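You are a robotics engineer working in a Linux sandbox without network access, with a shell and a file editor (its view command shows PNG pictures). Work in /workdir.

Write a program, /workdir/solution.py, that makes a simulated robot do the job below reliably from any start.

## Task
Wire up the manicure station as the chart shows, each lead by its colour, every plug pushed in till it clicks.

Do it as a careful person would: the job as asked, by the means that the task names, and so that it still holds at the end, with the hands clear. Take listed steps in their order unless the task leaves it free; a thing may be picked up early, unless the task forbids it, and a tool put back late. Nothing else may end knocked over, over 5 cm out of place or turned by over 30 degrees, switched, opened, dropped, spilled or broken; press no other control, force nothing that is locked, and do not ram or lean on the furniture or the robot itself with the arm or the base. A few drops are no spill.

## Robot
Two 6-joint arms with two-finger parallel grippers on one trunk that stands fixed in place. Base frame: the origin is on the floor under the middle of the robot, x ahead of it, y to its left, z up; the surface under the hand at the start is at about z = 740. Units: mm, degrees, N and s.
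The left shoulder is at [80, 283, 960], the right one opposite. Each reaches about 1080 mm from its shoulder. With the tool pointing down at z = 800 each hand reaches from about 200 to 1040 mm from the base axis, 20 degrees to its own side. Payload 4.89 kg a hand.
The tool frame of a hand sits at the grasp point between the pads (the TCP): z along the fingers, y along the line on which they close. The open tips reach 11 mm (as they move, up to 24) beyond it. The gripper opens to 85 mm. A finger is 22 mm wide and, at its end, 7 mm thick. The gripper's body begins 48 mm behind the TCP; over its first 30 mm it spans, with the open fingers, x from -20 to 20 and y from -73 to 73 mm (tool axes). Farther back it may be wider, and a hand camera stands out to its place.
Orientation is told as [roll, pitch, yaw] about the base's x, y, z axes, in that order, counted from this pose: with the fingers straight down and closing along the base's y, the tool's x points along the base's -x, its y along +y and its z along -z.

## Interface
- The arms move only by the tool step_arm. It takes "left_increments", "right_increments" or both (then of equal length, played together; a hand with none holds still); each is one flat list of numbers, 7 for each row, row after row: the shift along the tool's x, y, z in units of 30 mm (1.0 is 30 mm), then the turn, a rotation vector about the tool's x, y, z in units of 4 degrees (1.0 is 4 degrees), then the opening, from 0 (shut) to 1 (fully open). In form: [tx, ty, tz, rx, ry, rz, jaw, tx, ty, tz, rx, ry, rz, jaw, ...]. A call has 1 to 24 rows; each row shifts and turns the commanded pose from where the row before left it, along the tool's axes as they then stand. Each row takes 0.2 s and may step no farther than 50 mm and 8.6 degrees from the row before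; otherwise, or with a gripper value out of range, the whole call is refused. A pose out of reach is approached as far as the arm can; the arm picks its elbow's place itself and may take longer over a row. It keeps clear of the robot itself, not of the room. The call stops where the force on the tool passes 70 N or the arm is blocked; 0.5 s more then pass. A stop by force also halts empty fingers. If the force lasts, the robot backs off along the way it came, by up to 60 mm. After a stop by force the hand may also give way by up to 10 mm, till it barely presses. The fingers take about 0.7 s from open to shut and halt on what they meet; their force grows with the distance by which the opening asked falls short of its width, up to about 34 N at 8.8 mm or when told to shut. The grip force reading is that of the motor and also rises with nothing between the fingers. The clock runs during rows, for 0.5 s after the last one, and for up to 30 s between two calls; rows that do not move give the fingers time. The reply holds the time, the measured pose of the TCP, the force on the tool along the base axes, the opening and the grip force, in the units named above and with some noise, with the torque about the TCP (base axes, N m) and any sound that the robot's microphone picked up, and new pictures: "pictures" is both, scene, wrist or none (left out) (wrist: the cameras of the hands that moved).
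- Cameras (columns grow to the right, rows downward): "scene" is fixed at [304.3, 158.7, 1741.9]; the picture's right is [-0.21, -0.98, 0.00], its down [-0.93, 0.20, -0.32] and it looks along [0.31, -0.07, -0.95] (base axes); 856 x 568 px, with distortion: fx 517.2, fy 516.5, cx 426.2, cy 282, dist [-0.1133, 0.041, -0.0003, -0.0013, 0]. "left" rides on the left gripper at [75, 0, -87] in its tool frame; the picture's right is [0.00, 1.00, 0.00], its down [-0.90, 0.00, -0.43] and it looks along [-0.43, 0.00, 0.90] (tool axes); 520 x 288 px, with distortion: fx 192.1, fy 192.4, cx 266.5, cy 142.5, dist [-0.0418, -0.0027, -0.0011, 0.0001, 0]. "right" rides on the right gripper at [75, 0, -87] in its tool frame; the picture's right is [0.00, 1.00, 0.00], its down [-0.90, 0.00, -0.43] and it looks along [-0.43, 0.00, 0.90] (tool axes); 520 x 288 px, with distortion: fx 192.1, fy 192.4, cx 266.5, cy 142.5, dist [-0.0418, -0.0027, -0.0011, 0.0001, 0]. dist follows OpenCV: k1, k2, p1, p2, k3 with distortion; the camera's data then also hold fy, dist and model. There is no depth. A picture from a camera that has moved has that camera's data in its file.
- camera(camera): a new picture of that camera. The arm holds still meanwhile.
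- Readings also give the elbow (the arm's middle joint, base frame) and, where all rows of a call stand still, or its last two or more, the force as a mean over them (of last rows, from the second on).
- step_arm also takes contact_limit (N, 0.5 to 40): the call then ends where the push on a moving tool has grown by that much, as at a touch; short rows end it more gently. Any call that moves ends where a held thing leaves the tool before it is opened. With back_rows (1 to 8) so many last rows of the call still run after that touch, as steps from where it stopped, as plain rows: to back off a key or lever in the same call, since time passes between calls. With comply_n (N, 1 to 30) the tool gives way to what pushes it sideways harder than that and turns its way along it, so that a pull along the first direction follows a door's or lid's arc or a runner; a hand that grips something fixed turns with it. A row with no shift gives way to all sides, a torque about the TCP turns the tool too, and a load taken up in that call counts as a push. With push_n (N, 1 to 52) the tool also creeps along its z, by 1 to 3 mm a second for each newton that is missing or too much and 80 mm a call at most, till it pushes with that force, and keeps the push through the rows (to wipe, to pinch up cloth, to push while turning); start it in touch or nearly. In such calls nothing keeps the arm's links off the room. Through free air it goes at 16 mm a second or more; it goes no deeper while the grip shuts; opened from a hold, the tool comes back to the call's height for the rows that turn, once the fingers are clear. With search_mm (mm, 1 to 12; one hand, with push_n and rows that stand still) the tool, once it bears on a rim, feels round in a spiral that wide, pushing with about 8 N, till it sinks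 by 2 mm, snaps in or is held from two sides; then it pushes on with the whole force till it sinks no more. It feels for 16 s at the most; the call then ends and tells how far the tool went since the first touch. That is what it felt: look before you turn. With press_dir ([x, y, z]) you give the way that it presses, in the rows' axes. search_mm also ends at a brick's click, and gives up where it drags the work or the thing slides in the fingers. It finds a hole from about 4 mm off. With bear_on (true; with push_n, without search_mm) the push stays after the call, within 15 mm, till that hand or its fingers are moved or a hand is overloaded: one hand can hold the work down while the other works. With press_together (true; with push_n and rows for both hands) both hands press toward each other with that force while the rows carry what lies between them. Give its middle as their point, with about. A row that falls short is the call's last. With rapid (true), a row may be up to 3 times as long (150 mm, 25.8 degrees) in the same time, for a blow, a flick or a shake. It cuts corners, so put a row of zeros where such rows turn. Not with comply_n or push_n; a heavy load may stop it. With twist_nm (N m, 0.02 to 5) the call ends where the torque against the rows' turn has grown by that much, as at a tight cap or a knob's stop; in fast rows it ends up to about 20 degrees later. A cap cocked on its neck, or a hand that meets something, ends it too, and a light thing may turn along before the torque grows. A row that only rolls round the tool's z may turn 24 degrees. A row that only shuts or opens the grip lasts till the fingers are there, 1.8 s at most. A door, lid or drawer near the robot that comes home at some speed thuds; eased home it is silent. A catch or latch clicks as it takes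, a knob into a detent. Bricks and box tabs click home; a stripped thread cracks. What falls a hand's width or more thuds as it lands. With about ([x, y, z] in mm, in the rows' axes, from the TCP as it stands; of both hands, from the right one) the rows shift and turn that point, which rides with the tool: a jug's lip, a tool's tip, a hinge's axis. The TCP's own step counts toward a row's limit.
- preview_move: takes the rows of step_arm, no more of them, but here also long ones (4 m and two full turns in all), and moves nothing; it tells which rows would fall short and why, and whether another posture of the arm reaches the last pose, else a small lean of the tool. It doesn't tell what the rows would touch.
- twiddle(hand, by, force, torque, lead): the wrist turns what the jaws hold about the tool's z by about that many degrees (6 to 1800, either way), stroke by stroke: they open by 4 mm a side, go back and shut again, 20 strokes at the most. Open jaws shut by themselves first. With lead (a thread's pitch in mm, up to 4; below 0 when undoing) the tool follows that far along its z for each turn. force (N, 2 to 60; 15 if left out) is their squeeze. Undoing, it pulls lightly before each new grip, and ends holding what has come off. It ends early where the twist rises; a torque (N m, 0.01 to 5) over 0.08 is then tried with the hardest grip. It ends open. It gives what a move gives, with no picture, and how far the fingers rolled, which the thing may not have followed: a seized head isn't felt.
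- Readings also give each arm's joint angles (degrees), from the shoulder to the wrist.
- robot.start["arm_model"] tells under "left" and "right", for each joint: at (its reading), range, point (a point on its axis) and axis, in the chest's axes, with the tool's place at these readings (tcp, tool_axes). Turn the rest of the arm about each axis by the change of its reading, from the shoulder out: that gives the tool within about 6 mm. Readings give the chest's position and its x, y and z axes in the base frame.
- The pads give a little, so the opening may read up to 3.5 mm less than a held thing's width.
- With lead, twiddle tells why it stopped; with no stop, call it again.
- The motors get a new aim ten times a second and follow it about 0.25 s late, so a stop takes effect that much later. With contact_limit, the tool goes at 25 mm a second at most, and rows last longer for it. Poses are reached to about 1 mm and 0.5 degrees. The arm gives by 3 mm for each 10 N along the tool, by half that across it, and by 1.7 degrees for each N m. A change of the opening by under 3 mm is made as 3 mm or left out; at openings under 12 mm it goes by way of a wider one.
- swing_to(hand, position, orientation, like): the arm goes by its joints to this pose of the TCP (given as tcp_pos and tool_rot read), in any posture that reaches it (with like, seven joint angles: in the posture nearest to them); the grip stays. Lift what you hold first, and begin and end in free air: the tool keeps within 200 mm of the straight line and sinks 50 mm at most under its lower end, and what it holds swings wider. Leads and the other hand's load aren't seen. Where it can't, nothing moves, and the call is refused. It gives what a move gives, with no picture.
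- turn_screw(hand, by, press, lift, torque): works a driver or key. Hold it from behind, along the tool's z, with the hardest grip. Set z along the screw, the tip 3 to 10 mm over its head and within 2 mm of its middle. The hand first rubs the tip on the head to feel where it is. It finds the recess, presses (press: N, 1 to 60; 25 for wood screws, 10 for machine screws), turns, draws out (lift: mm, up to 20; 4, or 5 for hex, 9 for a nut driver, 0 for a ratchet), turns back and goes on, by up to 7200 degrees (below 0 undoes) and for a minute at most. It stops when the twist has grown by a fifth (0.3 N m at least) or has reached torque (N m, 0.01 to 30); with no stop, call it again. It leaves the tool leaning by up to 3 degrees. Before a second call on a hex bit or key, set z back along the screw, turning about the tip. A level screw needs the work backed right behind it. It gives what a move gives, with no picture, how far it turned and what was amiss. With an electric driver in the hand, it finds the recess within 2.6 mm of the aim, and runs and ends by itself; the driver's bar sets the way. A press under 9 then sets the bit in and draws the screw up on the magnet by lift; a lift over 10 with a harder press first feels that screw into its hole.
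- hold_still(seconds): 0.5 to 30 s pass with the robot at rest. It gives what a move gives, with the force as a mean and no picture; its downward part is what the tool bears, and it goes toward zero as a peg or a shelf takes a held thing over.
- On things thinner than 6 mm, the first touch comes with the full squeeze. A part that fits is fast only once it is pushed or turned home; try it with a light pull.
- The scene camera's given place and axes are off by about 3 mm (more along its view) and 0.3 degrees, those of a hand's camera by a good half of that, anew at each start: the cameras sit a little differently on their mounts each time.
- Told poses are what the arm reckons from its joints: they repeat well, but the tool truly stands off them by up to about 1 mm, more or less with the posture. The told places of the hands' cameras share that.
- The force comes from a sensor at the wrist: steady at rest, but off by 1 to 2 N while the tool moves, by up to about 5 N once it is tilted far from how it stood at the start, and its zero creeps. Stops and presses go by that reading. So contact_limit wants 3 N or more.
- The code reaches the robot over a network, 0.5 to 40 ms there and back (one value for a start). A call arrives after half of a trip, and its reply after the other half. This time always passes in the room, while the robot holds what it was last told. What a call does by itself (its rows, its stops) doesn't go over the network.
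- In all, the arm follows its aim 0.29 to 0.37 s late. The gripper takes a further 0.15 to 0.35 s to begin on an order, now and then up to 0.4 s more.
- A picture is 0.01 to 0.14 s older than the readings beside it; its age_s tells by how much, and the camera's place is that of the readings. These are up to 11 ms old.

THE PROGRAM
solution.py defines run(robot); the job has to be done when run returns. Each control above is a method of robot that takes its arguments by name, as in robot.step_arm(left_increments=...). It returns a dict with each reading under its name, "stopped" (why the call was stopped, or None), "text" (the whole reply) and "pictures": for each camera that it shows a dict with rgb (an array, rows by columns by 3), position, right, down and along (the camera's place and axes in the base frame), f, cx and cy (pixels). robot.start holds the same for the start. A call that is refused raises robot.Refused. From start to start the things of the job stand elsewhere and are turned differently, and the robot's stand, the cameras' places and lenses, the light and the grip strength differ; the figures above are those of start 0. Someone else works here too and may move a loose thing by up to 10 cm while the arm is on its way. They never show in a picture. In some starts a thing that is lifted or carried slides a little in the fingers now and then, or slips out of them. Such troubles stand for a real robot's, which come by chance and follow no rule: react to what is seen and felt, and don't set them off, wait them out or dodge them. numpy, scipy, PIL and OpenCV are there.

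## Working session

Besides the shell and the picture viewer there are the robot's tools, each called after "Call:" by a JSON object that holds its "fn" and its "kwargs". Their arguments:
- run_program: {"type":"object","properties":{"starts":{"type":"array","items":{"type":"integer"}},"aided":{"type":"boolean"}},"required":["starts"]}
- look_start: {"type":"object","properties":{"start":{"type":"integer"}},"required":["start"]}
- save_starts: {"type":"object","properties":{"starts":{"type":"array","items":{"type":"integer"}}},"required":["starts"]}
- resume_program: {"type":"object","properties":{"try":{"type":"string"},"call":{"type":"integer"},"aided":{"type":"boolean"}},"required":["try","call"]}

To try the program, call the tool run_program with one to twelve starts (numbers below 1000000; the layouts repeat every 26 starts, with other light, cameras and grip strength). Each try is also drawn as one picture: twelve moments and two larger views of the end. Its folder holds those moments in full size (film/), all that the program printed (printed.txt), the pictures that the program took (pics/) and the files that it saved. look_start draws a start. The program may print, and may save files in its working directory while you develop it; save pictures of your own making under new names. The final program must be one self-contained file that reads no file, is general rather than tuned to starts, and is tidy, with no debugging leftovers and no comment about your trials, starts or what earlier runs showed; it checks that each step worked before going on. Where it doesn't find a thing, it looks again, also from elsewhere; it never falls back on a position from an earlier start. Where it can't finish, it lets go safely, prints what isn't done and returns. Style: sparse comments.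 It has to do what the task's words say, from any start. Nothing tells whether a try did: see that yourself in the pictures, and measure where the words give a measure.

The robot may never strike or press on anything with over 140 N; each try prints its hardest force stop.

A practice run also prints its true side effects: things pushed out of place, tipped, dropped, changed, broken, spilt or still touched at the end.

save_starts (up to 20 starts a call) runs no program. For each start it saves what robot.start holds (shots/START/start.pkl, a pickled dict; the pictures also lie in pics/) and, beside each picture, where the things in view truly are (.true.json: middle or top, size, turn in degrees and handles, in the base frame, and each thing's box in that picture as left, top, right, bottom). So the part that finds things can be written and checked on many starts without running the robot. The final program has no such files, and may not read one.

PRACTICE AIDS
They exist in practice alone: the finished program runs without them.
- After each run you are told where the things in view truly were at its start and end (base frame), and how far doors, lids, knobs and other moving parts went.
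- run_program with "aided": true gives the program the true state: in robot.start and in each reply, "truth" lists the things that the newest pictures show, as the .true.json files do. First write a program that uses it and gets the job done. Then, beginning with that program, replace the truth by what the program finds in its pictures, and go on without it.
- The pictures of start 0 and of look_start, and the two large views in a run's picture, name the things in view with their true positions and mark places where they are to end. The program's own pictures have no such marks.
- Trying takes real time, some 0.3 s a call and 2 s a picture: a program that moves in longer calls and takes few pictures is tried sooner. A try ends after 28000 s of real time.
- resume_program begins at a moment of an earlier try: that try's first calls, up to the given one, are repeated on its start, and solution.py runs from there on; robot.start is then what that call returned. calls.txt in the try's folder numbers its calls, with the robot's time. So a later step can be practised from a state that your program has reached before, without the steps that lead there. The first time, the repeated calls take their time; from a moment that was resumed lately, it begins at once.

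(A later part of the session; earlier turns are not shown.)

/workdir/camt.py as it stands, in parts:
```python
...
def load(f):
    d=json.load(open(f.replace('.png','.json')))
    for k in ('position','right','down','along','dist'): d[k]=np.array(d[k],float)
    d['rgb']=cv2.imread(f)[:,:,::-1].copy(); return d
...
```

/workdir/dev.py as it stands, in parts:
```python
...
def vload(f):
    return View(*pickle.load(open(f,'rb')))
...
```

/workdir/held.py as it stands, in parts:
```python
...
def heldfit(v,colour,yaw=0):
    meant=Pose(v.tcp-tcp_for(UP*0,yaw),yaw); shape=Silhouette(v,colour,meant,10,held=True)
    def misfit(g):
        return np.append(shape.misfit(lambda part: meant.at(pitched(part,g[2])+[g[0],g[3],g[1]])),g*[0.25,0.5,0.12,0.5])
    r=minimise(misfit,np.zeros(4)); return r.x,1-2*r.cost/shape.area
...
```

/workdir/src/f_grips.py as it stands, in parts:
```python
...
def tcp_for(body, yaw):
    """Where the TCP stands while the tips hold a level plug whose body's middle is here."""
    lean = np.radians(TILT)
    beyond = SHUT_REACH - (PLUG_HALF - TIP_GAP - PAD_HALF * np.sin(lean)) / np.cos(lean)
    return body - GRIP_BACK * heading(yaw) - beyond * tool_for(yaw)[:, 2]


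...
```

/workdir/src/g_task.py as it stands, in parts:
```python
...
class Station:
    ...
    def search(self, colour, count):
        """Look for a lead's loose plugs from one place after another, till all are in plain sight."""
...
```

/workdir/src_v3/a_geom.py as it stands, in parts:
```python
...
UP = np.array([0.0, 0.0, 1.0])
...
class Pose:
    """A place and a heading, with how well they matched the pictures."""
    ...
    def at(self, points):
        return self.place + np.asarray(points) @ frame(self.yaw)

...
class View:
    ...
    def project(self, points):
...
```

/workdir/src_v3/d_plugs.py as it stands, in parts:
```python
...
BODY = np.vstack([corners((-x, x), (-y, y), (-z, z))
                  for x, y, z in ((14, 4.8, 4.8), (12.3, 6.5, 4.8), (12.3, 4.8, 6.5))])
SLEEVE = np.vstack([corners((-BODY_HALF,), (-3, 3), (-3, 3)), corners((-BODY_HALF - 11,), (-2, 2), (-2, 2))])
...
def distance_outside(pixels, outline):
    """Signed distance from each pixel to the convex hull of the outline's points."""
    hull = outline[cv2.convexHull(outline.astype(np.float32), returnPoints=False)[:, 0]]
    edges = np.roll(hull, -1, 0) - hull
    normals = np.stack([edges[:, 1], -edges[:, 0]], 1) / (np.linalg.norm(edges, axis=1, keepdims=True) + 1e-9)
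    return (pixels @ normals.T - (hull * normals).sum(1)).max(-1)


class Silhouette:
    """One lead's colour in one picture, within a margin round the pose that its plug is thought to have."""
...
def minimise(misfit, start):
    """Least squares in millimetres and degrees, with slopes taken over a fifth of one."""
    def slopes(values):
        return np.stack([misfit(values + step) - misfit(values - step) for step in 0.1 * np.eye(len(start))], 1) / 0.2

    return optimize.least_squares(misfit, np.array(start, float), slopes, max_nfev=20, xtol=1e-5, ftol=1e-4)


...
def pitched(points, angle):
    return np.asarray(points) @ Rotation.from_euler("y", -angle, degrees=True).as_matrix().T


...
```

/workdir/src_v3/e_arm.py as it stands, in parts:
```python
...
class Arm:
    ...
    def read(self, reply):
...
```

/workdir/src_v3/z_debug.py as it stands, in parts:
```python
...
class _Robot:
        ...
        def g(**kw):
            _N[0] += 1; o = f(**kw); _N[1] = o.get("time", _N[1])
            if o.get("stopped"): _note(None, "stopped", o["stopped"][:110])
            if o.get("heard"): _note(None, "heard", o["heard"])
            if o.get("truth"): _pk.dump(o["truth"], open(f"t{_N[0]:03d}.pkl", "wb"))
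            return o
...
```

```bash
cd /workdir && grep -n -v "lane\|inspect\|down\|shut" runs/030_start24/log.txt | awk -F'[][ ]' '{print}' | sed -n '1,400p' | grep -n "red\|SETBACK\|draw" | cut -c1-170 | head -150
```

```text
12:24:[49 t80] loose red [<795.1,12.7 2.6 s0.84>, <789.0,92.3 6.0 s0.83>]
23:82:[170 t303] loose red [<805.0,4.8 24.4 s0.61>, <755.4,-81.0 48.1 s0.52>]
24:83:[172 t308] loose red [<806.7,1.9 37.5 s0.73>, <755.4,-81.0 48.1 s0.52>]
25:84:[174 t314] loose red [<806.7,1.9 37.5 s0.73>, <755.4,-81.0 48.1 s0.52>]
26:85:[176 t320] loose red [<806.7,1.9 37.5 s0.73>, <755.4,-81.0 48.1 s0.52>]
27:86:[178 t325] loose red [<806.7,1.9 37.5 s0.73>, <755.4,-81.0 48.1 s0.52>]
28:87:[186 t338] rescue red 168 [<807.5,2.7 38.2 s0.67>, <757.2,-80.8 45.7 s0.60>]
29:88:[187 t341] draw red [ 719.4 -145.6  764.6] -60 [757.6  57.6 764.6] -60 34
30:96:[202 t370] loose red [<688.7,88.2 159.6 s0.84>]
31:97:[204 t373] loose red [<688.7,88.2 159.6 s0.84>]
32:98:[206 t380] loose red [<688.7,88.2 159.6 s0.84>]
33:99:[208 t384] loose red [<688.7,88.2 159.6 s0.84>]
34:100:[210 t389] loose red [<688.7,88.2 159.6 s0.84>]
35:101:[213 t396] loose red [<688.7,88.2 159.6 s0.84>]
36:102:[215 t399] loose red [<688.7,88.2 159.6 s0.84>, <843.4,10.5 134.2 s0.55>]
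37:103:[217 t402] relay red [773.4 -61.6 764.6] -57
62:153:[322 t564] draw green [671.4  21.9 764.6] 15 [790.1 -56.6 764.6] 15 34
65:163:[345 t602] draw green [719.4 -82.6 764.6] 15 [772.2  14.9 764.6] 15 34
68:173:[366 t635] draw green [771.4 -95.6 764.6] 45 [732.   18.2 764.6] 45 34
79:191:[404 t704] draw green [765.4  30.4 764.6] 15 [734.6 -77.1 764.6] 15 34
89:208:[439 t766] draw green [695.4 -88.6 764.6] -15 [781.6   8.3 764.6] -15 48
94:220:[465 t813] draw green [805.4 -11.6 764.6] -60 [700.6 -43.7 764.6] -60 34
119:270:[566 t986] loose red [<761.5,220.1 -17.3 s0.73>, <769.7,136.1 26.6 s0.72>]
120:271:[566 t986] job <769.7,136.1 26.6 s0.72> red drill unit POWER
121:273:[570 t994] close red <768.7,139.1 11.2 s0.82>
134:290:[600 t1035] gap red drill unit POWER 7.3 3.6 0.56
135:296:[603 t1040] loose red [<774.9,92.2 67.1 s0.78>]
136:297:[605 t1046] loose red [<774.5,91.5 71.5 s0.84>, <884.0,-189.3 79.2 s0.72>]
137:298:[607 t1051] relay red [ 762.3 -115.5  764.6] -81
138:301:[623 t1084] SETBACK the right arm does not reach its aim
139:307:[627 t1093] loose red [<630.3,-35.5 -88.8 s0.96>, <755.2,-13.7 -81.3 s0.81>]
140:308:[635 t1111] rescue red 1431 [<630.3,-36.0 -88.0 s0.86>, <755.4,-14.1 -80.8 s0.83>]
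141:309:[636 t1115] draw red [625.4 -41.9 764.6] -90 [782.2 129.  764.6] -90 34
142:317:[652 t1149] loose red [<771.6,128.9 -120.7 s0.83>, <766.4,11.3 -80.3 s0.82>]
143:318:[658 t1157] rescue red 1459 [<766.3,11.5 -80.7 s0.85>, <771.0,128.4 -121.4 s0.83>]
144:319:[659 t1160] draw red [769.4   3.1 764.6] -75 [741.6 206.7 764.6] -75 34
146:328:[675 t1191] loose red [<742.7,210.4 -117.4 s0.91>, <917.8,274.4 134.7 s0.76>]
147:329:[681 t1198] rescue red 1240 [<743.6,215.1 -126.3 s0.94>]
148:330:[682 t1201] draw red [809.4 252.1 764.6] -60 [716.3 140.8 764.6] -60 20
149:338:[698 t1231] loose red [<633.2,145.4 -161.8 s0.90>, <717.8,253.6 130.2 s0.82>]
150:339:[704 t1240] rescue red 1248 [<633.5,145.6 -161.8 s0.85>, <718.9,253.1 129.7 s0.85>]
151:340:[705 t1243] relay red [725.4 101.1 764.6] -75
153:343:[712 t1252] SETBACK something lies under the fingers
154:349:[715 t1260] loose red [<647.5,158.2 -167.2 s0.89>, <713.5,251.5 152.6 s0.85>]
155:350:[715 t1260] job <713.5,251.5 152.6 s0.85> red drill unit POWER
156:352:[719 t1271] close red <713.7,251.2 152.2 s0.91>
157:353:[722 t1275] SETBACK the right arm does not reach its aim
158:359:[729 t1289] rescue red 1363 [<647.9,158.3 -168.4 s0.89>, <714.1,251.9 152.4 s0.86>]
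159:360:[730 t1291] draw red [641.4 157.1 764.6] -15 [797.3 189.2 764.6] -15 34
160:368:[746 t1320] loose red [<745.3,203.0 -172.9 s0.85>, <805.4,186.8 166.2 s0.77>]
161:369:[746 t1320] job <745.3,203.0 -172.9 s0.85> red drill unit POWER
162:371:[752 t1332] SETBACK the right arm does not reach its aim
163:377:[755 t1338] loose red [<744.9,202.9 -172.0 s0.85>, <804.9,186.8 166.2 s0.78>]
164:378:[755 t1338] job <744.9,202.9 -172.0 s0.85> red drill unit POWER
165:380:[760 t1347] SETBACK the right arm does not reach its aim
166:386:[767 t1360] rescue red 1533 [<744.7,202.8 -173.1 s0.82>, <805.9,186.4 163.6 s0.78>]
167:387:[768 t1362] draw red [835.4 179.1 764.6] -15 [731.4 179.1 764.6] -15 20
168:395:[781 t1389] loose red [<701.0,191.0 156.7 s0.86>, <745.8,204.8 170.5 s0.85>]
169:396:[781 t1389] job <745.8,204.8 170.5 s0.85> red drill unit POWER
170:398:[785 t1397] close red <745.4,204.8 171.0 s0.93>
171:399:[791 t1405] SETBACK the right arm does not reach its aim
172:405:[794 t1413] loose red [<701.1,190.9 156.9 s0.85>, <745.9,204.9 170.5 s0.85>]
173:406:[794 t1413] job <745.9,204.9 170.5 s0.85> red drill unit POWER
174:408:[799 t1423] close red <745.3,204.9 171.0 s0.94>
175:409:[800 t1427] draw red [781.  200.5 764.6] -3 [696.7 106.9 764.6] -95 15
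176:410:[806 t1433] SETBACK the right arm does not reach its aim
177:416:[814 t1448] rescue red 1553 [<701.6,191.1 157.4 s0.87>, <746.6,204.7 174.5 s0.83>]
178:417:[815 t1452] relay red [743.4  85.  764.6] 75
179:425:[834 t1489] loose red [<667.0,218.2 -35.5 s0.79>, <789.9,200.7 -8.5 s0.75>]
180:426:[834 t1489] job <667.0,218.2 -35.5 s0.79> red drill unit POWER
181:428:[839 t1499] close red <668.2,218.6 -34.1 s0.85>
182:429:[840 t1501] draw red [634.4 243.5 764.6] -37 [648.2 112.2 764.6] 87 15
183:437:[855 t1530] loose red [<648.5,153.9 91.3 s0.92>, <789.1,194.1 17.9 s0.75>]
184:438:[855 t1530] job <789.1,194.1 17.9 s0.75> red drill unit POWER
185:440:[860 t1540] close red <789.3,194.5 17.2 s0.84>
197:456:[888 t1579] gap red drill unit POWER -13.8 0.2 0.36
198:462:[891 t1585] loose red [<723.7,30.4 57.1 s0.84>, <864.5,-178.7 -8.1 s0.56>]
199:463:[893 t1591] loose red [<723.1,30.6 56.9 s0.84>, <864.8,-181.0 9.4 s0.59>]
200:464:[895 t1597] loose red [<723.1,30.6 56.9 s0.84>, <864.8,-176.4 -7.2 s0.70>]
201:465:[895 t1597] job <864.8,-176.4 -7.2 s0.70> red drill unit POWER
202:467:[898 t1602] close red <865.4,-176.5 -8.7 s0.90>
203:468:[905 t1612] rescue red 381 [<723.7,30.6 57.1 s0.83>, <864.2,-177.0 -7.5 s0.71>]
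204:469:[906 t1616] relay red [723.4 -98.9 764.6] 45
205:472:[920 t1646] SETBACK the left arm does not reach its aim
233:527:[1024 t1810] loose red [<702.0,44.6 101.7 s0.86>, <843.0,-42.5 176.5 s0.80>]
234:528:[1024 t1810] job <843.0,-42.5 176.5 s0.80> red drill unit POWER
235:530:[1027 t1816] close red <845.0,-40.0 -168.1 s0.63>
236:531:[1028 t1820] close red <845.5,-45.6 164.6 s0.87>
237:532:[1029 t1825] close red <844.9,-39.9 -168.8 s0.59>
238:533:[1029 t1825] SETBACK the red plug is not where it was
239:539:[1036 t1836] rescue red 368 [<702.2,44.3 102.2 s0.85>, <847.7,-41.8 179.6 s0.83>]
240:540:[1037 t1840] draw red [699.4  45.4 764.6] -90 [791.8  98.2 764.6] -90 34
241:548:[1053 t1868] loose red [<791.8,90.1 49.6 s0.77>, <852.4,-31.7 -134.5 s0.75>]
242:549:[1053 t1868] job <852.4,-31.7 -134.5 s0.75> red drill unit POWER
243:551:[1056 t1874] close red <852.7,-31.3 -133.4 s0.91>
244:552:[1064 t1886] rescue red 894 [<791.8,90.6 49.4 s0.79>, <852.6,-31.3 -136.1 s0.77>]
245:553:[1065 t1890] draw red [817.4  12.4 764.6] -90 [719.6 151.3 764.6] -90 20
247:557:[1076 t1909] SETBACK the red lead is caught
248:563:[1079 t1917] loose red [<769.9,146.4 33.5 s0.84>, <833.7,52.2 -91.6 s0.70>]
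249:564:[1079 t1917] job <833.7,52.2 -91.6 s0.70> red drill unit POWER
250:566:[1082 t1926] close red <836.0,53.5 -95.6 s0.76>
251:567:[1090 t1943] rescue red 684 [<770.0,146.8 33.3 s0.82>, <834.1,52.4 -94.6 s0.73>]
252:568:[1091 t1945] draw red [719.4  77.4 764.6] -45 [762.8 221.3 764.6] -45 20
253:576:[1107 t1975] loose red [<689.5,143.0 -105.6 s0.85>, <835.9,12.5 -83.1 s0.76>]
254:577:[1107 t1975] job <689.5,143.0 -105.6 s0.85> red drill unit POWER
255:579:[1111 t1984] close red <690.5,144.0 -105.3 s0.88>
260:586:[1132 t2020] loose red [<827.1,9.1 2.1 s0.79>]
261:587:[1132 t2020] job <827.1,9.1 2.1 s0.79> red power hub DRILL
262:589:[1135 t2029] close red <828.4,10.1 3.6 s0.94>
274:606:[1167 t2074] gap red power hub DRILL 0.9 -0.0 0.99
279:613:[1171 t2082] gap red drill unit POWER 1.2 0.5 0.98
```

```bash
cd /workdir && python - <<'E'
import re,glob,numpy as np
rows=[l for l in open('/tmp/held_all.txt')]
from collections import defaultdict
D=defaultdict(list)
for l in rows:
    m=re.match(r'(\S+) (\d+) (\w+) (.*) ahead,up,pitch,aside \[(.*?)\] (\S+) (\w+)',l)
    D[(m[3],m[4])].append([*map(float,m[5].split()),float(m[6])])
np.set_printoptions(precision=1,suppress=True)
for k,v in D.items():
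    v=np.array(v); print(k,len(v),'mean',v.mean(0),'sd',v.std(0),'pitch range',v[:,2].min(),v[:,2].max())
E
show(){ awk -v a=$2 -v b=$3 '{n=substr($1,2)+0; if(n>=a&&n<=b)print}' runs/$1/log.txt | cut -c1-120; echo; }
show 030_start24 575 600; show 030_start24 865 888; show 015_start76 275 300; show 018_start53 590 615; show 029_start163 98 125
```

```text
('blue', 'foot pedal SIGNAL') 36 mean [ 2.4 -1.7 -1.8  0.1  1. ] sd [1.7 1.  1.6 0.2 0. ] pitch range -5.9 0.8
('blue', 'drill unit PEDAL') 36 mean [ 3.4 -2.7 -4.5  0.2  0.9] sd [1.2 1.  1.8 0.2 0. ] pitch range -8.6 -0.4
('green', 'power hub SHAKER') 36 mean [ 3.1 -2.4  0.   0.2  1. ] sd [1.1 0.9 1.9 0.2 0. ] pitch range -5.4 4.3
('green', 'polish shaker POWER') 36 mean [ 3.  -2.1  1.4  0.1  0.9] sd [1.5 1.1 2.4 0.4 0. ] pitch range -5.3 5.2
('red', 'drill unit POWER') 36 mean [ 1.9 -1.6 -1.2  0.1  1. ] sd [1.3 0.9 1.7 0.2 0. ] pitch range -5.8 2.0
('red', 'power hub DRILL') 36 mean [ 2.4 -1.4 -0.4  0.2  1. ] sd [1.2 0.6 2.1 0.3 0. ] pitch range -5.7 4.0
('purple', 'power hub LAMP') 36 mean [ 2.2 -1.7  0.2  0.1  1. ] sd [0.8 0.8 2.2 0.3 0. ] pitch range -7.5 5.2
('purple', 'curing lamp POWER') 35 mean [ 3.  -2.9 -1.6  0.1  1. ] sd [0.9 0.7 1.4 0.3 0. ] pitch range -3.7 3.1
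('yellow', 'power hub LIGHT') 36 mean [ 2.4 -1.9 -0.4  0.1  1. ] sd [1.1 0.8 1.1 0.2 0. ] pitch range -2.4 1.3
('yellow', 'ring light POWER') 35 mean [ 3.2 -2.4  1.6  0.   1. ] sd [0.9 0.7 1.3 0.3 0. ] pitch range -0.7 3.8
[575 t1001] shut 13.2
[584 t1016] push [-6.6  0.6 -0.5] [-3.6  0.5 -0.4] 
[585 t1017] push [-6.3  0.7 -0.1] [-18.9  -1.5   1.5] 
[586 t1018] push [-6.1  0.7  0.3] [-26.   -2.1   2.7] 
[587 t1019] push [-5.8  0.6  0.5] [-31.4  -3.2   1.9] 
[588 t1020] push [-4.1  0.4  1.6] [-34.9  -1.9   4.9] 
[589 t1021] push [-1.1  0.3  3.4] [-33.7  -1.8   7.3] 
[590 t1022] push [1.9 0.5 4.6] [-33.1  -1.5   7.7] 
[591 t1023] push [4.7 0.6 5.9] [-31.   -1.1   7.9] 
[592 t1024] push [7.3 0.4 6.5] [-30.1  -0.3   6.3] 
[593 t1025] push [7.7 0.4 6.7] [-39.8  -1.7   6.5] 
[599 t1034] inspect drill unit <900.6,-210.6 -0.2 s0.49>
[599 t1034] gap blue drill unit PEDAL 3.5 0.4 0.94
[600 t1035] inspect drill unit <900.5,-210.6 -0.1 s0.51>
[600 t1035] gap blue drill unit PEDAL 3.5 0.5 0.94
[600 t1035] gap red drill unit POWER 7.3 3.6 0.56

[865 t1547] shut 12.8
[873 t1561] push [-7.   0.   0.4] [-3.9  0.8  0.2] 
[874 t1562] push [-6.6  0.   0.9] [-23.   -1.3   3.7] 
[875 t1563] push [-6.3  0.   1.2] [-29.5  -2.3   5.1] 
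[876 t1564] push [-4.4  0.1  2.7] [-31.5  -3.4   5.8] 
[877 t1566] push [-1.7  0.1  4.6] [-31.2   0.1   7.7] 
[878 t1566] push [2.4 0.1 7.1] [-26.1   0.3   8.2] 
[879 t1568] push [4.6 0.2 7.7] [-28.2  -0.5   8.4] 
[880 t1569] push [5.8 0.5 8.2] [-32.5  -1.3   8.5] 
[881 t1570] push [6.1 0.4 8.2] [-38.7  -0.8   7.3] 
[887 t1578] inspect drill unit <900.7,-210.8 -0.3 s0.46>
[887 t1578] gap blue drill unit PEDAL 3.2 -0.0 0.94
[888 t1579] inspect drill unit <900.6,-210.9 -0.4 s0.44>
[888 t1579] gap blue drill unit PEDAL 3.1 -0.1 0.94
[888 t1579] gap red drill unit POWER -13.8 0.2 0.36

[277 t436] seat red [ 2.2 -1.6 -4.6] 0.97 13.2
[282 t442] push [-8.2 -0.1  0.6] [-6.9  2.6  2.1] 
[283 t443] push [-5.5 -0.1  1.1] [-21.8   3.5   5.8] 
[284 t444] push [-5.  -0.1  1.2] [-28.1   4.    5.3] 
[285 t445] push [-4.5 -0.   1.4] [-33.2   3.7   4.2] 
[286 t446] push [-2.7  0.1  1.2] [-35.4   2.9   3.7] 
[287 t447] push [-2.5  0.1  1.2] [-43.3   3.7   3.2] 
[293 t458] inspect power hub <900.8,88.6 0.2 s0.89>
[295 t460] inspect power hub <901.4,88.7 0.4 s0.88>
[295 t460] gap red power hub DRILL 2.2 0.98
[300 t469] push [-2.   1.3 -1.1] [-11.6  -0.4  -0.4] 

[591 t963] seat purple [ 2.4 -0.9 -7.6] 0.98 13.0
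[594 t966] push [-8.1 -0.5  1.2] [-4.5  0.5  3.2] 
[595 t968] push [-6.1 -0.3  1.3] [-21.2   1.8   5.9] 
[596 t969] push [-5.7 -0.2  1.4] [-25.1   1.2   5.9] 
[597 t970] push [-5.1 -0.2  1.7] [-31.5   1.8   6.8] 
[598 t971] push [-4.1 -0.3  1.6] [-37.9   2.5   5.5] 
[599 t972] push [-3.9 -0.2  1.7] [-43.1   1.9   4.8] 
[605 t980] inspect power hub <851.3,89.4 0.1 s0.87>
[606 t981] inspect power hub <851.1,89.2 0.2 s0.86>
[606 t981] gap purple power hub LAMP 4.2 0.95
[611 t990] push [-4.3 -0.4 -1.1] [-9.8  0.5 -0.8] 
[612 t991] push [-3.7 -0.6 -2.8] [-14.3   1.2  -1.8] 
[613 t992] push [-1.3 -0.6 -3.2] [-14.6   1.6  -2.6] 
[614 t993] heard snap
[614 t993] push [ 0.8 -0.4 -3.3] [-18.7   1.9  -2.2] snap

[103 t324] push [-6.2  0.1  0.8] [-3.3  0.2  1.3] 
[104 t325] push [-5.   0.4  0.9] [-19.4  -1.4   5.2] 
[105 t326] push [-4.6  0.5  0.9] [-23.9  -2.6   4.5] 
[106 t327] push [-3.7  0.5  1. ] [-30.6  -2.5   3. ] 
[107 t328] push [-3.   0.4  0.9] [-34.3  -1.3   2.7] 
[108 t329] push [-2.7  0.3  1. ] [-40.8  -0.9   2.7] 
[114 t337] inspect polish shaker <899.5,-117.8 0.4 s0.81>
[115 t338] inspect polish shaker <900.0,-117.3 0.7 s0.84>
[115 t338] gap green polish shaker POWER 3.3 0.6 0.91
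[120 t346] push [-2.2  0.7 -1.1] [-8.6  0.1 -0.9] 
[121 t347] heard snap
[121 t347] push [ 0.4  1.  -1.4] [-8.   0.4 -1. ] snap
```

```bash
cd /workdir && python - <<'E'
import re,glob,numpy as np
from collections import defaultdict
D=defaultdict(list)
for p in ['015*','016*','018*','021*','024*','028*','029*','030*']:
  for d in sorted(glob.glob('runs/'+p)):
    job=None;P=[]
    for l in open(d+'/log.txt'):
        if '] job' in l: job=l.split('> ')[1].strip(); P=[]
        m=re.search(r'push \[(.*?)\] \[(.*?)\] ?(.*)',l)
        if m and job:
            P.append([*map(float,m[1].split()),*map(float,m[2].split())])
            if 'snap' in m[3]:
                P=np.array(P); D[job.split()[0]=='blue'].append((P[-1,0],-P[:,3].min(),len(P),d,job,P)); job=None
for k,v in D.items():
    a=np.array([x[:3] for x in v]); print('blue' if k else 'short',len(a))
    for i,n in enumerate(['at click','max force','steps']): print('  ',n,np.percentile(a[:,i],[0,1,5,25,50,75,95,99,100]).round(1))
    if k:
        e=[max([-r[3] for r in x[5] if r[0]<-20] or [0]) for x in v]; print('   early force',np.percentile(e,[0,50,75,90,95,99,100]).round(1))
        for x,f in zip(v,e):
            if f>3: print(x[3],x[4],f,[tuple(r[[0,3,5]]) for r in x[5][:4]])
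E
show(){ awk -v a=$2 -v b=$3 '{n=substr($1,2)+0; if(n>=a&&n<=b)print}' runs/$1/log.txt | cut -c1-120; echo; }
show 030_start17 250 290
```

```text
blue 85
   at click [-3.7 -3.4 -3.  -2.4 -1.6 -1.  -0.2  1.8  1.9]
   max force [ 7.5  7.9  8.6 11.7 14.8 19.  22.8 25.5 26.8]
   steps [4. 4. 4. 5. 6. 7. 7. 7. 7.]
   early force [-0.8  0.2  0.5  0.8  1.2  1.9  1.9]
short 342
   at click [-5.1 -3.9 -3.3 -2.3 -1.7 -0.9  0.2  1.2  2.5]
   max force [ 7.1  7.8  8.6 11.3 14.5 18.  21.8 37.7 43.3]
   steps [ 2.  2.  2.  3.  3.  3.  4.  7. 10.]
[257 t437] push [-27.    0.3   0.4] [-4.7 -0.3  1.3] 
[258 t438] push [-25.6   0.4  -0.7] [-27.7  -1.6   2.5] 
[259 t439] push [-17.6   0.2   0.8] [-17.6  -0.4   2.4] 
[260 t440] push [-13.4   0.4   1.8] [-15.3   0.3   2.9] 
[261 t441] push [-8.1  0.3  2.5] [-12.4   0.1   2.1] 
[262 t442] push [-3.1  0.1  2.4] [-10.3   0.    2.2] 
[263 t444] push [-0.1 -0.   2.5] [-9.3  0.7  1.7] 
[264 t445] push [2.4 0.4 3. ] [-8.8 -0.7  1.5] 
[265 t446] push [4.3 0.4 3. ] [-8.5  0.3  1.7] 
[266 t447] push [6.9 0.4 3.6] [-8.6  0.2  2. ] 
[267 t448] push [7.4 0.5 4.1] [-14.8  -0.3   2.7] 
[268 t449] push [7.8 0.6 4.9] [-25.1  -1.    4.6] 
[269 t450] push [8.  0.6 5.3] [-30.5  -0.2   5.7] 
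[270 t451] push [8.1 0.5 5.7] [-38.2  -1.6   7.1] 
[276 t459] inspect foot pedal <851.1,-272.5 0.0 s0.91>
[277 t460] inspect foot pedal <851.9,-272.4 -0.2 s0.90>
[277 t460] gap blue foot pedal SIGNAL -0.2 0.0 -5.62
[279 t463] loose blue [<809.1,-277.7 -18.3 s0.80>]
[279 t463] job <809.1,-277.7 -18.3 s0.80> blue foot pedal SIGNAL
[281 t466] inspect foot pedal <851.2,-272.6 -0.1 s0.88>
[282 t467] close blue <808.1,-277.2 -21.4 s0.96>
[283 t470] draw blue [ 774.6 -264.   764.6] -21 [ 739.4 -271.5  764.6] -1 15
[287 t476] down 15 [-0.4 -0.2 -0.1] [0.5 0.1 0.6]
[288 t477] shut 3.0
```

```bash
cd /workdir && cat > t21.py <<'E'
from held import *
import pickle
rows=[]
for p in ['015*','016*','018*','021*','024*','028*','029*','030*']:
  for d in sorted(glob.glob('runs/'+p)):
    L=open(d+'/log.txt').read().split('\n'); job=None
    for i,l in enumerate(L):
        if '] job' in l: job=l.split('> ')[1]; first=True
        if '] push [' in l and job and first:
            first=False; n=int(l[1:].split()[0])
            f=max((f for f in glob.glob(d+'/v*.pkl') if int(re.search(r'/v(\d+)',f)[1])<n),key=lambda f:int(re.search(r'/v(\d+)',f)[1]))
            k=int(re.search(r'/v(\d+)',f)[1])
            if not os.path.exists(f'{d}/t{k:03d}.pkl'): continue
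            v=vload(f); c=job.split()[0]; x,m=heldfit(v,c); P=[]
            for q in L[i:]:
                if '] push [' not in q and 'heard' not in q: break
                P.append(q)
            T=[t for t in pickle.load(open(f'{d}/t{k:03d}.pkl','rb')) if 'plug' in t['name'] and t['name'].startswith(c)]
            if not T: continue
            t=min(T,key=lambda t:np.linalg.norm(np.array(t['centre'])-v.tcp))
            rows.append(dict(f=f,job=job,x=x,m=m,ok='snap' in ''.join(P),t=t,rel=np.array(t['centre'])-(v.tcp-tcp_for(UP*0,0))))
pickle.dump(rows,open('/tmp/heldrows.pkl','wb'))
print(len(rows)); print(rows[0]['t'])
for r in rows:
    if 'blue' in r['job'] or not r['ok'] or abs(r['x'][2])>4: print(r['f'][5:],r['job'],r['x'],r['ok'],'truth',r['rel'],r['t']['tilt'],r['t']['yaw'],r['t'].get('size'))
E
python t21.py | cut -c1-200 | head -150
```

```text
439
{'name': 'blue plug', 'centre': [695.0, -273.0, 769.0], 'size': [13.0, 13.0, 68.0], 'yaw': -91.0, 'tilt': 90, 'foot_top_z': [762.0, 776.0]}
015_start54/v138_right.pkl blue foot pedal SIGNAL [ 3.6 -3.  -2.6 -0.1] True truth [11.6  0.  -0.5] 90 -91.0 [13.0, 13.0, 68.0]
015_start54/v167_right.pkl blue drill unit PEDAL [ 3.  -3.1 -3.1  0.1] True truth [10.6  0.1  0.3] 90 -90.0 [13.0, 13.0, 68.0]
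015_start54/v219_right.pkl green polish shaker POWER [ 5.4 -2.9  4.3  0.2] True truth [ 1.2  0.6 -0.1] 90 -90.0 [13.0, 13.0, 48.0]
015_start55/v164_right.pkl blue drill unit PEDAL [ 3.5 -3.5 -2.1 -0. ] True truth [10.8 -0.1 -0.2] 90 -90.0 [13.0, 13.0, 68.0]
015_start55/v190_right.pkl blue foot pedal SIGNAL [ 4.3 -3.3  0.7  0.1] True truth [10.6  0.5  0.1] 90 -90.0 [13.0, 13.0, 68.0]
015_start55/v245_right.pkl green polish shaker POWER [ 5.  -2.8  5.2  0.1] True truth [0.7 0.4 0.4] 90 -89.0 [13.0, 13.0, 48.0]
015_start56/v139_right.pkl blue foot pedal SIGNAL [ 2.3 -1.4 -3.3 -0.3] True truth [13.   0.  -0.7] 90 -90.0 [13.0, 13.0, 68.0]
015_start56/v168_right.pkl blue drill unit PEDAL [ 2.9 -3.  -7.5  0. ] True truth [11.9  0.2 -1.1] 90 -90.0 [13.0, 13.0, 68.0]
015_start63/v157_right.pkl blue foot pedal SIGNAL [-1.8  0.3 -5.9 -0.4] True truth [10.4  0.1 -0.4] 90 -89.0 [13.0, 13.0, 68.0]
015_start63/v185_right.pkl blue drill unit PEDAL [ 3.5 -2.8 -1.6  0. ] True truth [10.9  0.7  0.9] 90 -90.0 [13.0, 13.0, 68.0]
015_start64/v141_right.pkl blue foot pedal SIGNAL [-1.7  0.5 -5.7 -0.2] True truth [11.8 -0.6 -1.3] 90 -90.0 [13.0, 13.0, 68.0]
015_start64/v166_right.pkl blue drill unit PEDAL [ 0.3 -0.3 -8.6 -0. ] True truth [12.9  0.   0.5] 90 -90.0 [13.0, 13.0, 68.0]
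015_start64/v193_right.pkl green power hub SHAKER [-0.   0.7 -5.4 -0.1] True truth [2.5 0.  0.2] 90 -90.0 [13.0, 13.0, 48.0]
015_start64/v246_right.pkl red drill unit POWER [-0.7  0.3 -5.8 -0.2] True truth [ 2.  -1.2 -0.4] 90 -90.0 [13.0, 13.0, 48.0]
015_start64/v271_left.pkl red power hub DRILL [ 0.8 -0.2 -5.7 -0.5] True truth [1.3 0.3 0.2] 86 -89.0 [13.0, 13.0, 48.0]
015_start66/v163_right.pkl blue foot pedal SIGNAL [ 4.6 -2.7 -0.7  0.2] True truth [10.7  0.1  0.1] 90 -90.0 [13.0, 13.0, 68.0]
015_start66/v190_right.pkl blue drill unit PEDAL [ 5.3 -4.2 -2.2  0.6] True truth [10.7  0.5  0.4] 90 -90.0 [13.0, 13.0, 68.0]
015_start66/v240_right.pkl green polish shaker POWER [ 5.5 -3.8  4.1  0.3] True truth [-0.2  0.7  0.4] 90 -90.0 [13.0, 13.0, 48.0]
015_start68/v149_right.pkl blue foot pedal SIGNAL [ 1.7 -1.3 -2.   0.3] True truth [11.8 -0.1 -0.2] 90 -90.0 [13.0, 13.0, 68.0]
015_start68/v176_right.pkl blue drill unit PEDAL [ 2.2 -3.1 -4.7  0.2] True truth [10.4  0.1 -0.3] 90 -90.0 [13.0, 13.0, 68.0]
015_start70/v147_right.pkl blue drill unit PEDAL [ 3.4 -2.8 -5.4  0.3] True truth [11.9 -0.5  0.2] 90 -90.0 [13.0, 13.0, 68.0]
015_start70/v173_right.pkl blue foot pedal SIGNAL [ 2.5 -2.2 -3.   0.6] True truth [11.8 -0.2 -0.4] 90 -90.0 [13.0, 13.0, 68.0]
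015_start71/v145_right.pkl blue drill unit PEDAL [ 1.7 -2.6 -4.4  0. ] True truth [ 9.3 -0.2 -0.6] 90 -90.0 [13.0, 13.0, 68.0]
015_start71/v169_right.pkl blue foot pedal SIGNAL [ 0.3 -0.8 -2.   0.3] True truth [9.5 0.8 0.2] 90 -90.0 [13.0, 13.0, 68.0]
015_start73/v154_right.pkl blue foot pedal SIGNAL [ 0.4 -1.  -3.7 -0. ] True truth [11.9  0.9  0. ] 90 -90.0 [13.0, 13.0, 68.0]
015_start73/v182_right.pkl blue drill unit PEDAL [ 2.8 -1.  -6.2  0.3] True truth [14.1  1.5  0.2] 90 -89.0 [13.0, 13.0, 68.0]
015_start73/v285_right.pkl red power hub DRILL [ 3.  -1.  -4.2  0.2] True truth [2.2 1.  0.7] 87 -89.0 [13.0, 13.0, 48.0]
015_start75/v165_right.pkl blue drill unit PEDAL [ 2.5 -2.3 -5.9  0. ] True truth [11.7  0.   0.4] 90 -90.0 [13.0, 13.0, 68.0]
015_start75/v191_right.pkl blue foot pedal SIGNAL [ 1.9 -1.1 -2.5 -0.1] True truth [11.2  0.1  0.3] 90 -91.0 [13.0, 13.0, 68.0]
015_start76/v147_right.pkl blue foot pedal SIGNAL [ 4.5 -2.  -0.3  0.1] True truth [12.5  1.1  0.8] 90 -90.0 [13.0, 13.0, 68.0]
015_start76/v173_right.pkl blue drill unit PEDAL [ 6.3 -3.4 -3.3 -0. ] True truth [12.5  0.2 -0.3] 90 -90.0 [13.0, 13.0, 68.0]
015_start76/v225_right.pkl green polish shaker POWER [ 3.6 -3.3  4.4  0.4] True truth [0.2 0.9 0.1] 90 -89.0 [13.0, 13.0, 48.0]
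015_start76/v277_left.pkl red power hub DRILL [ 2.4 -1.4 -4.4  0.3] False truth [0.6 0.4 1.6] 86 -89.0 [13.0, 13.0, 48.0]
016_start78/v146_right.pkl blue foot pedal SIGNAL [ 3.5 -2.4 -0.3 -0.3] True truth [12.4  0.4  0. ] 90 -90.0 [13.0, 13.0, 68.0]
016_start78/v173_right.pkl blue drill unit PEDAL [ 4.3 -2.9 -3.  -0.1] True truth [12.2  0.2  0.2] 90 -90.0 [13.0, 13.0, 68.0]
016_start81/v128_right.pkl blue drill unit PEDAL [ 4.6 -3.7 -2.6  0.3] True truth [10.9 -0.2  1. ] 90 -90.0 [13.0, 13.0, 68.0]
016_start81/v157_right.pkl blue foot pedal SIGNAL [ 2.9 -2.6  0.5  0.1] True truth [10.4 -0.4  0.1] 90 -90.0 [13.0, 13.0, 68.0]
016_start83/v132_right.pkl blue foot pedal SIGNAL [ 3.1 -1.6 -1.9  0. ] True truth [12.6 -1.  -0.1] 90 -91.0 [13.0, 13.0, 68.0]
016_start83/v156_right.pkl blue drill unit PEDAL [ 2.3 -2.1 -4.9  0.2] True truth [11.6 -0.6  0.4] 90 -90.0 [13.0, 13.0, 68.0]
016_start85/v119_right.pkl blue foot pedal SIGNAL [ 2.7 -1.9 -2.7  0.2] True truth [12.   0.  -0.7] 90 -89.0 [13.0, 13.0, 68.0]
016_start85/v145_right.pkl blue drill unit PEDAL [ 3.6 -2.5 -6.3  0. ] True truth [13.1  0.4  0.2] 90 -89.0 [13.0, 13.0, 68.0]
016_start85/v198_right.pkl green polish shaker POWER [ 3.  -2.3 -5.3  0.2] True truth [-0.2  0.4  1.5] 83 90.0 [13.0, 13.0, 48.0]
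016_start86/v134_right.pkl blue foot pedal SIGNAL [ 1.3 -2.4 -2.5  0.2] True truth [11.1  0.7 -1. ] 90 -89.0 [13.0, 13.0, 68.0]
016_start86/v162_right.pkl blue drill unit PEDAL [ 4.  -4.3 -0.4 -0.1] True truth [11.   0.6  0.2] 90 -89.0 [13.0, 13.0, 68.0]
016_start87/v110_right.pkl blue foot pedal SIGNAL [ 1.  -1.2 -0.5  0. ] True truth [10.1 -0.6  0.7] 90 -90.0 [13.0, 13.0, 68.0]
016_start87/v138_right.pkl blue drill unit PEDAL [ 2.9 -3.  -6.1  0.4] True truth [10.7  0.2 -0.1] 90 -89.0 [13.0, 13.0, 68.0]
016_start88/v245_right.pkl blue drill unit PEDAL [ 4.  -3.4 -5.2  0.5] True truth [11.6 -0.3  0.2] 90 -90.0 [13.0, 13.0, 68.0]
016_start88/v272_right.pkl blue foot pedal SIGNAL [ 4.7 -3.  -1.1  0.2] True truth [12.2 -0.3  0.5] 90 -90.0 [13.0, 13.0, 68.0]
016_start91/v140_right.pkl blue foot pedal SIGNAL [ 0.6 -0.6 -0.5 -0. ] True truth [10.7 -0.1  0. ] 90 -90.0 [13.0, 13.0, 68.0]
016_start91/v165_right.pkl blue drill unit PEDAL [ 3.1 -2.3 -2.5  0.3] True truth [11.8 -0.4 -0.5] 90 -90.0 [13.0, 13.0, 68.0]
016_start93/v113_right.pkl blue drill unit PEDAL [ 3.2 -3.2 -3.5  0.1] True truth [11.2  0.3 -0.1] 90 -90.0 [13.0, 13.0, 68.0]
016_start93/v142_right.pkl blue foot pedal SIGNAL [ 2.3 -2.2 -1.7  0.3] True truth [10.9  0.4 -0.6] 90 -89.0 [13.0, 13.0, 68.0]
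016_start95/v123_right.pkl blue foot pedal SIGNAL [ 4.1 -2.8  0.8  0.2] True truth [12.2  0.   0.1] 90 -90.0 [13.0, 13.0, 68.0]
016_start95/v149_right.pkl blue drill unit PEDAL [ 4.6 -4.8 -1.9  0.3] True truth [11.3  0.  -0.3] 90 -90.0 [13.0, 13.0, 68.0]
016_start98/v114_right.pkl blue foot pedal SIGNAL [ 2.9 -2.4 -4.   0.2] True truth [11.3  0.3  0.3] 90 -90.0 [13.0, 13.0, 68.0]
016_start98/v143_right.pkl blue drill unit PEDAL [ 3.1 -2.  -6.3  0.7] True truth [11.7  0.7  0.5] 90 -89.0 [13.0, 13.0, 68.0]
016_start99/v149_right.pkl blue foot pedal SIGNAL [ 1.   0.3 -1.4 -0.1] True truth [10.8  0.3  1.1] 90 -90.0 [13.0, 13.0, 68.0]
016_start99/v178_right.pkl blue drill unit PEDAL [ 0.8 -1.4 -6.7  0.2] True truth [11.1 -0.4 -0.3] 90 -90.0 [13.0, 13.0, 68.0]
018_start1/v158_right.pkl blue drill unit PEDAL [ 5.5 -4.5 -4.4  0.1] True truth [11.7 -0.2 -0.7] 90 -91.0 [13.0, 13.0, 68.0]
018_start1/v183_right.pkl blue foot pedal SIGNAL [ 4.7 -2.9 -0.3  0.3] True truth [11.9 -0.2  0.4] 90 -90.0 [13.0, 13.0, 68.0]
018_start114/v158_right.pkl blue drill unit PEDAL [ 3.8 -2.5 -5.1  0.7] True truth [11.5 -0.2  0.6] 90 -90.0 [13.0, 13.0, 68.0]
018_start114/v183_right.pkl blue foot pedal SIGNAL [ 2.5 -2.  -1.3  0.6] True truth [10.5  0.3  0.6] 90 -90.0 [13.0, 13.0, 68.0]
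018_start27/v122_right.pkl blue drill unit PEDAL [ 3.2 -2.9 -4.9  0.4] True truth [11.8  1.2 -0.7] 90 -90.0 [13.0, 13.0, 68.0]
018_start27/v162_right.pkl blue foot pedal SIGNAL [ 1.9 -0.9 -0.6 -0.1] True truth [11.   0.6  0.5] 90 -90.0 [13.0, 13.0, 68.0]
018_start27/v536_left.pkl purple power hub LAMP [ 1.6  0.1 -5.1 -0.3] True truth [ 0.6 -0.3  1.7] 86 -90.0 [13.0, 13.0, 48.0]
018_start53/v122_right.pkl blue drill unit PEDAL [ 2.3 -1.4 -5.2  0.4] True truth [12.9  0.5  0.4] 90 -90.0 [13.0, 13.0, 68.0]
018_start53/v166_right.pkl blue foot pedal SIGNAL [ 2.  -2.  -3.9  0.3] True truth [11.  -0.1 -0.8] 90 -90.0 [13.0, 13.0, 68.0]
018_start53/v591_left.pkl purple power hub LAMP [ 2.5 -0.8 -7.5  0.2] False truth [0.1 0.4 1.6] 81 -90.0 [13.0, 13.0, 48.0]
021_start105/v165_right.pkl blue drill unit PEDAL [ 3.2 -2.6 -6.   0.2] True truth [12.2 -0.5 -0.4] 90 -90.0 [13.0, 13.0, 68.0]
021_start105/v191_right.pkl blue foot pedal SIGNAL [ 4.4 -2.  -1.2  0.3] True truth [12.1 -0.5  0.7] 90 -90.0 [13.0, 13.0, 68.0]
021_start27/v160_right.pkl blue drill unit PEDAL [ 2.8 -1.6 -4.6  0.2] True truth [11.2  1.2  0.6] 90 -90.0 [13.0, 13.0, 68.0]
021_start27/v183_right.pkl blue foot pedal SIGNAL [ 2.5 -0.9 -2.5  0.2] True truth [11.8  0.7 -0.2] 90 -90.0 [13.0, 13.0, 68.0]
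021_start53/v162_right.pkl blue drill unit PEDAL [ 2.4 -1.6 -5.4  0.2] True truth [11.6 -0.2  0.7] 90 -89.0 [13.0, 13.0, 68.0]
021_start53/v187_right.pkl blue foot pedal SIGNAL [ 0.8 -1.  -3.3  0.2] True truth [11.6 -0.3 -0.2] 90 -90.0 [13.0, 13.0, 68.0]
021_start79/v162_right.pkl blue drill unit PEDAL [ 3.5 -2.4 -6.5 -0.1] True truth [12.6  0.1  0.7] 90 -89.0 [13.0, 13.0, 68.0]
021_start79/v189_right.pkl blue foot pedal SIGNAL [ 3.4 -2.1 -1.4 -0.3] True truth [11.1  0.  -0.1] 90 -90.0 [13.0, 13.0, 68.0]
024_start137/v126_right.pkl blue foot pedal SIGNAL [ 3.5 -2.8 -0.4  0.4] True truth [12.1 -0.6 -0.1] 90 -90.0 [13.0, 13.0, 68.0]
024_start137/v156_right.pkl blue drill unit PEDAL [ 4.  -3.9 -3.8  0.5] True truth [12.8 -0.1 -0.8] 90 -90.0 [13.0, 13.0, 68.0]
024_start137/v186_right.pkl green power hub SHAKER [ 2.3 -2.1  4.1  0.6] True truth [ 0.6 -0.4  0.9] 93 90.0 [13.0, 13.0, 48.0]
024_start141/v141_right.pkl blue foot pedal SIGNAL [ 1.3 -0.2 -1.1 -0.3] True truth [12.  -0.3 -0.1] 90 -91.0 [13.0, 13.0, 68.0]
024_start141/v171_right.pkl blue drill unit PEDAL [ 3.5 -2.5 -3.9 -0.4] True truth [11.8  0.2 -0.3] 90 -90.0 [13.0, 13.0, 68.0]
028_start169/v019_right.pkl blue foot pedal SIGNAL [ 1.  -1.4 -2.3 -0.1] True truth [10.5 -0.4  0.1] 91 -91.0 [13.0, 13.0, 68.0]
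028_start169/v043_right.pkl blue drill unit PEDAL [ 3.1 -1.2 -4.5  0.3] True truth [11.8  0.7  0.1] 90 -90.0 [13.0, 13.0, 68.0]
028_start169/v329_left.pkl purple power hub LAMP [ 2.3 -1.4  5.2 -0.1] True truth [ 0.  -0.3  0.8] 92 -90.0 [13.0, 13.0, 48.0]
029_start163/v017_right.pkl blue foot pedal SIGNAL [ 5.2 -1.8 -0.4  0.1] True truth [12.7 -0.1  0.4] 90 -90.0 [13.0, 13.0, 68.0]
029_start163/v045_right.pkl blue drill unit PEDAL [ 5.7 -3.2 -3.6  0.3] True truth [13.4  0.4  0. ] 90 -90.0 [13.0, 13.0, 68.0]
029_start163/v073_right.pkl green power hub SHAKER [ 3.4 -2.6  4.3  0.2] True truth [ 0.1 -0.4  0.6] 93 90.0 [13.0, 13.0, 48.0]
029_start163/v099_right.pkl green polish shaker POWER [ 5.7 -1.9 -5.1 -0.2] False truth [-0.2 -0.3  3. ] 81 90.0 [13.0, 13.0, 48.0]
030_start13/v261_right.pkl blue foot pedal SIGNAL [-0.1  0.4 -2.8 -0.1] True truth [11.  -0.4 -0.1] 91 -90.0 [13.0, 13.0, 68.0]
030_start13/v286_right.pkl blue drill unit PEDAL [ 2.9 -2.  -4.9  0.4] True truth [11.6  0.5 -1. ] 90 -90.0 [13.0, 13.0, 68.0]
030_start17/v224_right.pkl blue drill unit PEDAL [ 4.6 -3.   1.1  0.4] True truth [10.8 -0.3  1.2] 92 90.0 [13.0, 13.0, 68.0]
030_start17/v253_right.pkl blue foot pedal SIGNAL [ 0.  -1.3  8.9  0.4] False truth [7.6 0.  2.8] 100 90.0 [13.0, 13.0, 68.0]
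030_start17/v308_right.pkl blue foot pedal SIGNAL [1.9 0.4 9.2 0.2] False truth [ 9.8 -0.3  4.5] 100 89.0 [13.0, 13.0, 68.0]
030_start17/v365_right.pkl blue foot pedal SIGNAL [-0.1  0.5  8.8  0.2] False truth [ 8.2 -0.1  3.8] 100 90.0 [13.0, 13.0, 68.0]
030_start17/v419_right.pkl blue foot pedal SIGNAL [0.5 0.4 9.2 0.2] False truth [9.4 0.1 4.1] 100 90.0 [13.0, 13.0, 68.0]
030_start17/v476_right.pkl blue foot pedal SIGNAL [ 1.8 -0.8  9.7  0.3] False truth [ 8.8 -0.2  4.1] 100 90.0 [13.0, 13.0, 68.0]
030_start17/v529_right.pkl blue foot pedal SIGNAL [ 1.9 -0.7  9.6  0.2] False truth [ 9.8 -0.5  3.9] 100 89.0 [13.0, 13.0, 68.0]
030_start17/v583_right.pkl blue foot pedal SIGNAL [ 3.6 -1.4  7.7  0.3] False truth [10.  -0.2  2.7] 96 89.0 [13.0, 13.0, 68.0]
030_start17/v641_right.pkl blue foot pedal SIGNAL [ 2.  -0.3 12.   0.2] False truth [ 9.1 -0.5  4.5] 100 89.0 [13.0, 13.0, 68.0]
030_start17/v700_right.pkl blue foot pedal SIGNAL [ 3.7 -1.4  7.2  0.2] False truth [10.  -0.8  2.5] 96 89.0 [13.0, 13.0, 68.0]
030_start17/v809_right.pkl blue foot pedal SIGNAL [-0.5  0.6 11.3  0.2] False truth [ 7.6 -0.2  5.4] 104 90.0 [13.0, 13.0, 68.0]
030_start17/v887_right.pkl green polish shaker POWER [ 5.2 -3.1  4.   0.2] True truth [ 1.  -0.7 -0.3] 90 90.0 [13.0, 13.0, 48.0]
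030_start2/v224_right.pkl blue foot pedal SIGNAL [ 2.1 -2.5 -2.2 -0.1] True truth [11.3  0.6 -0.1] 90 -91.0 [13.0, 13.0, 68.0]
030_start2/v252_right.pkl blue drill unit PEDAL [ 0.4 -1.9 -6.9 -0.3] True truth [10.2  0.8 -0.6] 90 -90.0 [13.0, 13.0, 68.0]
030_start20/v292_right.pkl blue drill unit PEDAL [ 3.8 -4.1 -3.7  0.4] True truth [10.4  0.7 -0.6] 90 -90.0 [13.0, 13.0, 68.0]
030_start20/v327_right.pkl blue foot pedal SIGNAL [ 4.7 -2.5 -0.9  0. ] True truth [11.7  0.6  0. ] 90 -90.0 [13.0, 13.0, 68.0]
030_start24/v272_right.pkl blue foot pedal SIGNAL [ 3.4 -2.3 -1.1  0.6] True truth [11.3 -0.3  0.4] 90 90.0 [13.0, 13.0, 68.0]
030_start24/v299_right.pkl blue drill unit PEDAL [ 5.3 -3.7 -2.5 -0. ] True truth [12.6 -1.1  0.5] 90 89.0 [13.0, 13.0, 68.0]
030_start24/v579_right.pkl red drill unit POWER [  4.6  -2.9 -10.    0.7] False truth [-1.1  0.   5.2] 64 89.0 [13.0, 13.0, 48.0]
030_start24/v870_right.pkl red drill unit POWER [  3.    1.1 -24.5   0.6] False truth [-0.7 -0.4  6.3] 63 90.0 [13.0, 13.0, 48.0]
030_start24/v1145_right.pkl red power hub DRILL [ 2.   0.3 -5.2  0.3] True truth [0.7 0.1 2.3] 84 176.0 [13.0, 13.0, 48.0]
030_start6/v191_right.pkl blue drill unit PEDAL [ 4.1 -3.4 -3.9  0.1] True truth [11.2  0.4  0.2] 90 -90.0 [13.0, 13.0, 68.0]
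030_start6/v218_right.pkl blue foot pedal SIGNAL [ 3.  -1.8 -3.4  0.2] True truth [11.9  0.8 -0.2] 90 -90.0 [13.0, 13.0, 68.0]
030_start6/v296_right.pkl green polish shaker POWER [ 5.  -2.6  5.4  0.1] True truth [1.1 0.3 0. ] 90 -92.0 [13.0, 13.0, 48.0]
030_start8/v253_right.pkl blue foot pedal SIGNAL [ 0.5 -1.1 -1.6  0.4] True truth [11.2  0.3 -0.8] 92 -90.0 [13.0, 13.0, 68.0]
030_start8/v282_right.pkl blue drill unit PEDAL [ 3.2 -2.8 -3.   0.3] True truth [11.2  0.   0.8] 90 -89.0 [13.0, 13.0, 68.0]
```

```bash
cd /workdir && cat > t22.py <<'E'
from held import *
import pickle
rows=pickle.load(open('/tmp/heldrows.pkl','rb'))
V=[vload(r['f']) for r in rows]
tp=np.array([r['t']['tilt']-90 for r in rows],float); blue=np.array(['blue' in r['job'] for r in rows])
print('true pitch hist',np.unique(tp,return_counts=True))
def fitv(v,colour,kind):
    meant=Pose(v.tcp-tcp_for(UP*0,0),0); shape=Silhouette(v,colour,meant,10,held=True)
    def mis(to_world,grow=0):
        o=np.minimum(*(distance_outside(shape.pixels,v.project(to_world(p))) for p in (BODY,SLEEVE)))
        return np.clip(0.5-(o-grow)/3,0,1)-shape.values
    if kind==0:
        f=lambda g: np.append(mis(lambda part: meant.at(pitched(part,g[2])+[g[0],g[3],g[1]])),g*[0.25,0.5,0.12,0.5]); n=4
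    if kind==1:
        f=lambda g: np.append(mis(lambda part: meant.at(pitched(part,g[2])+[g[0],g[3],g[1]+14*np.sin(np.radians(np.hypot(g[2],1)))]),g[4]),g*[0.25,3,0.12,0.5,.3]); n=5
    if kind==2:
        f=lambda g: np.append(mis(lambda part: meant.at(pitched(part,g[2])+[g[0],g[3],g[1]]),g[4]),g*[0.25,3,0.12,0.5,.3]); n=5
    if kind==3:
        f=lambda g: np.append(mis(lambda part: meant.at(pitched(part,g[2])+[g[0],g[3],g[1]]),g[4]),g*[1,1,0.12,0.5,.3]); n=5
    r=minimise(f,np.zeros(n)); return r.x
for kind in range(4):
    X=np.array([fitv(v,r['job'].split()[0],kind) for v,r in zip(V,rows)])
    for name,s in (('blue',blue),('short',~blue)):
        s=s&(abs(tp)<20); e=X[s,2]-tp[s]; lv=s&(abs(tp)<2)
        print(kind,name,'err mean %.1f sd %.1f'%(e.mean(),e.std()),'level range',np.percentile(X[lv,2],[0,2,50,98,100]),'mean',X[lv].mean(0))
    print('   big',[(int(t),round(float(x),1)) for t,x in zip(tp,X[:,2]) if abs(t)>4])
E
python t22.py
```

```text
Still running in the background as job /tmp/bash_jobs.1000/31a8914fe9a8 (pid 9969).
```

```bash
cd /workdir; J=/tmp/bash_jobs.1000/31a8914fe9a8; ls $J; cat $J/stdout $J/stderr; cat $J/rc 2>/dev/null; ps aux | grep -v grep | grep t22; free -m
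```

```text
pid
rc
stderr
stdout
waiter
bash: line 210:  9972 Killed                     python t22.py
137
               total        used        free      shared  buff/cache   available
Mem:            3984         310        3716          13         164        3674
Swap:              0           0           0
```

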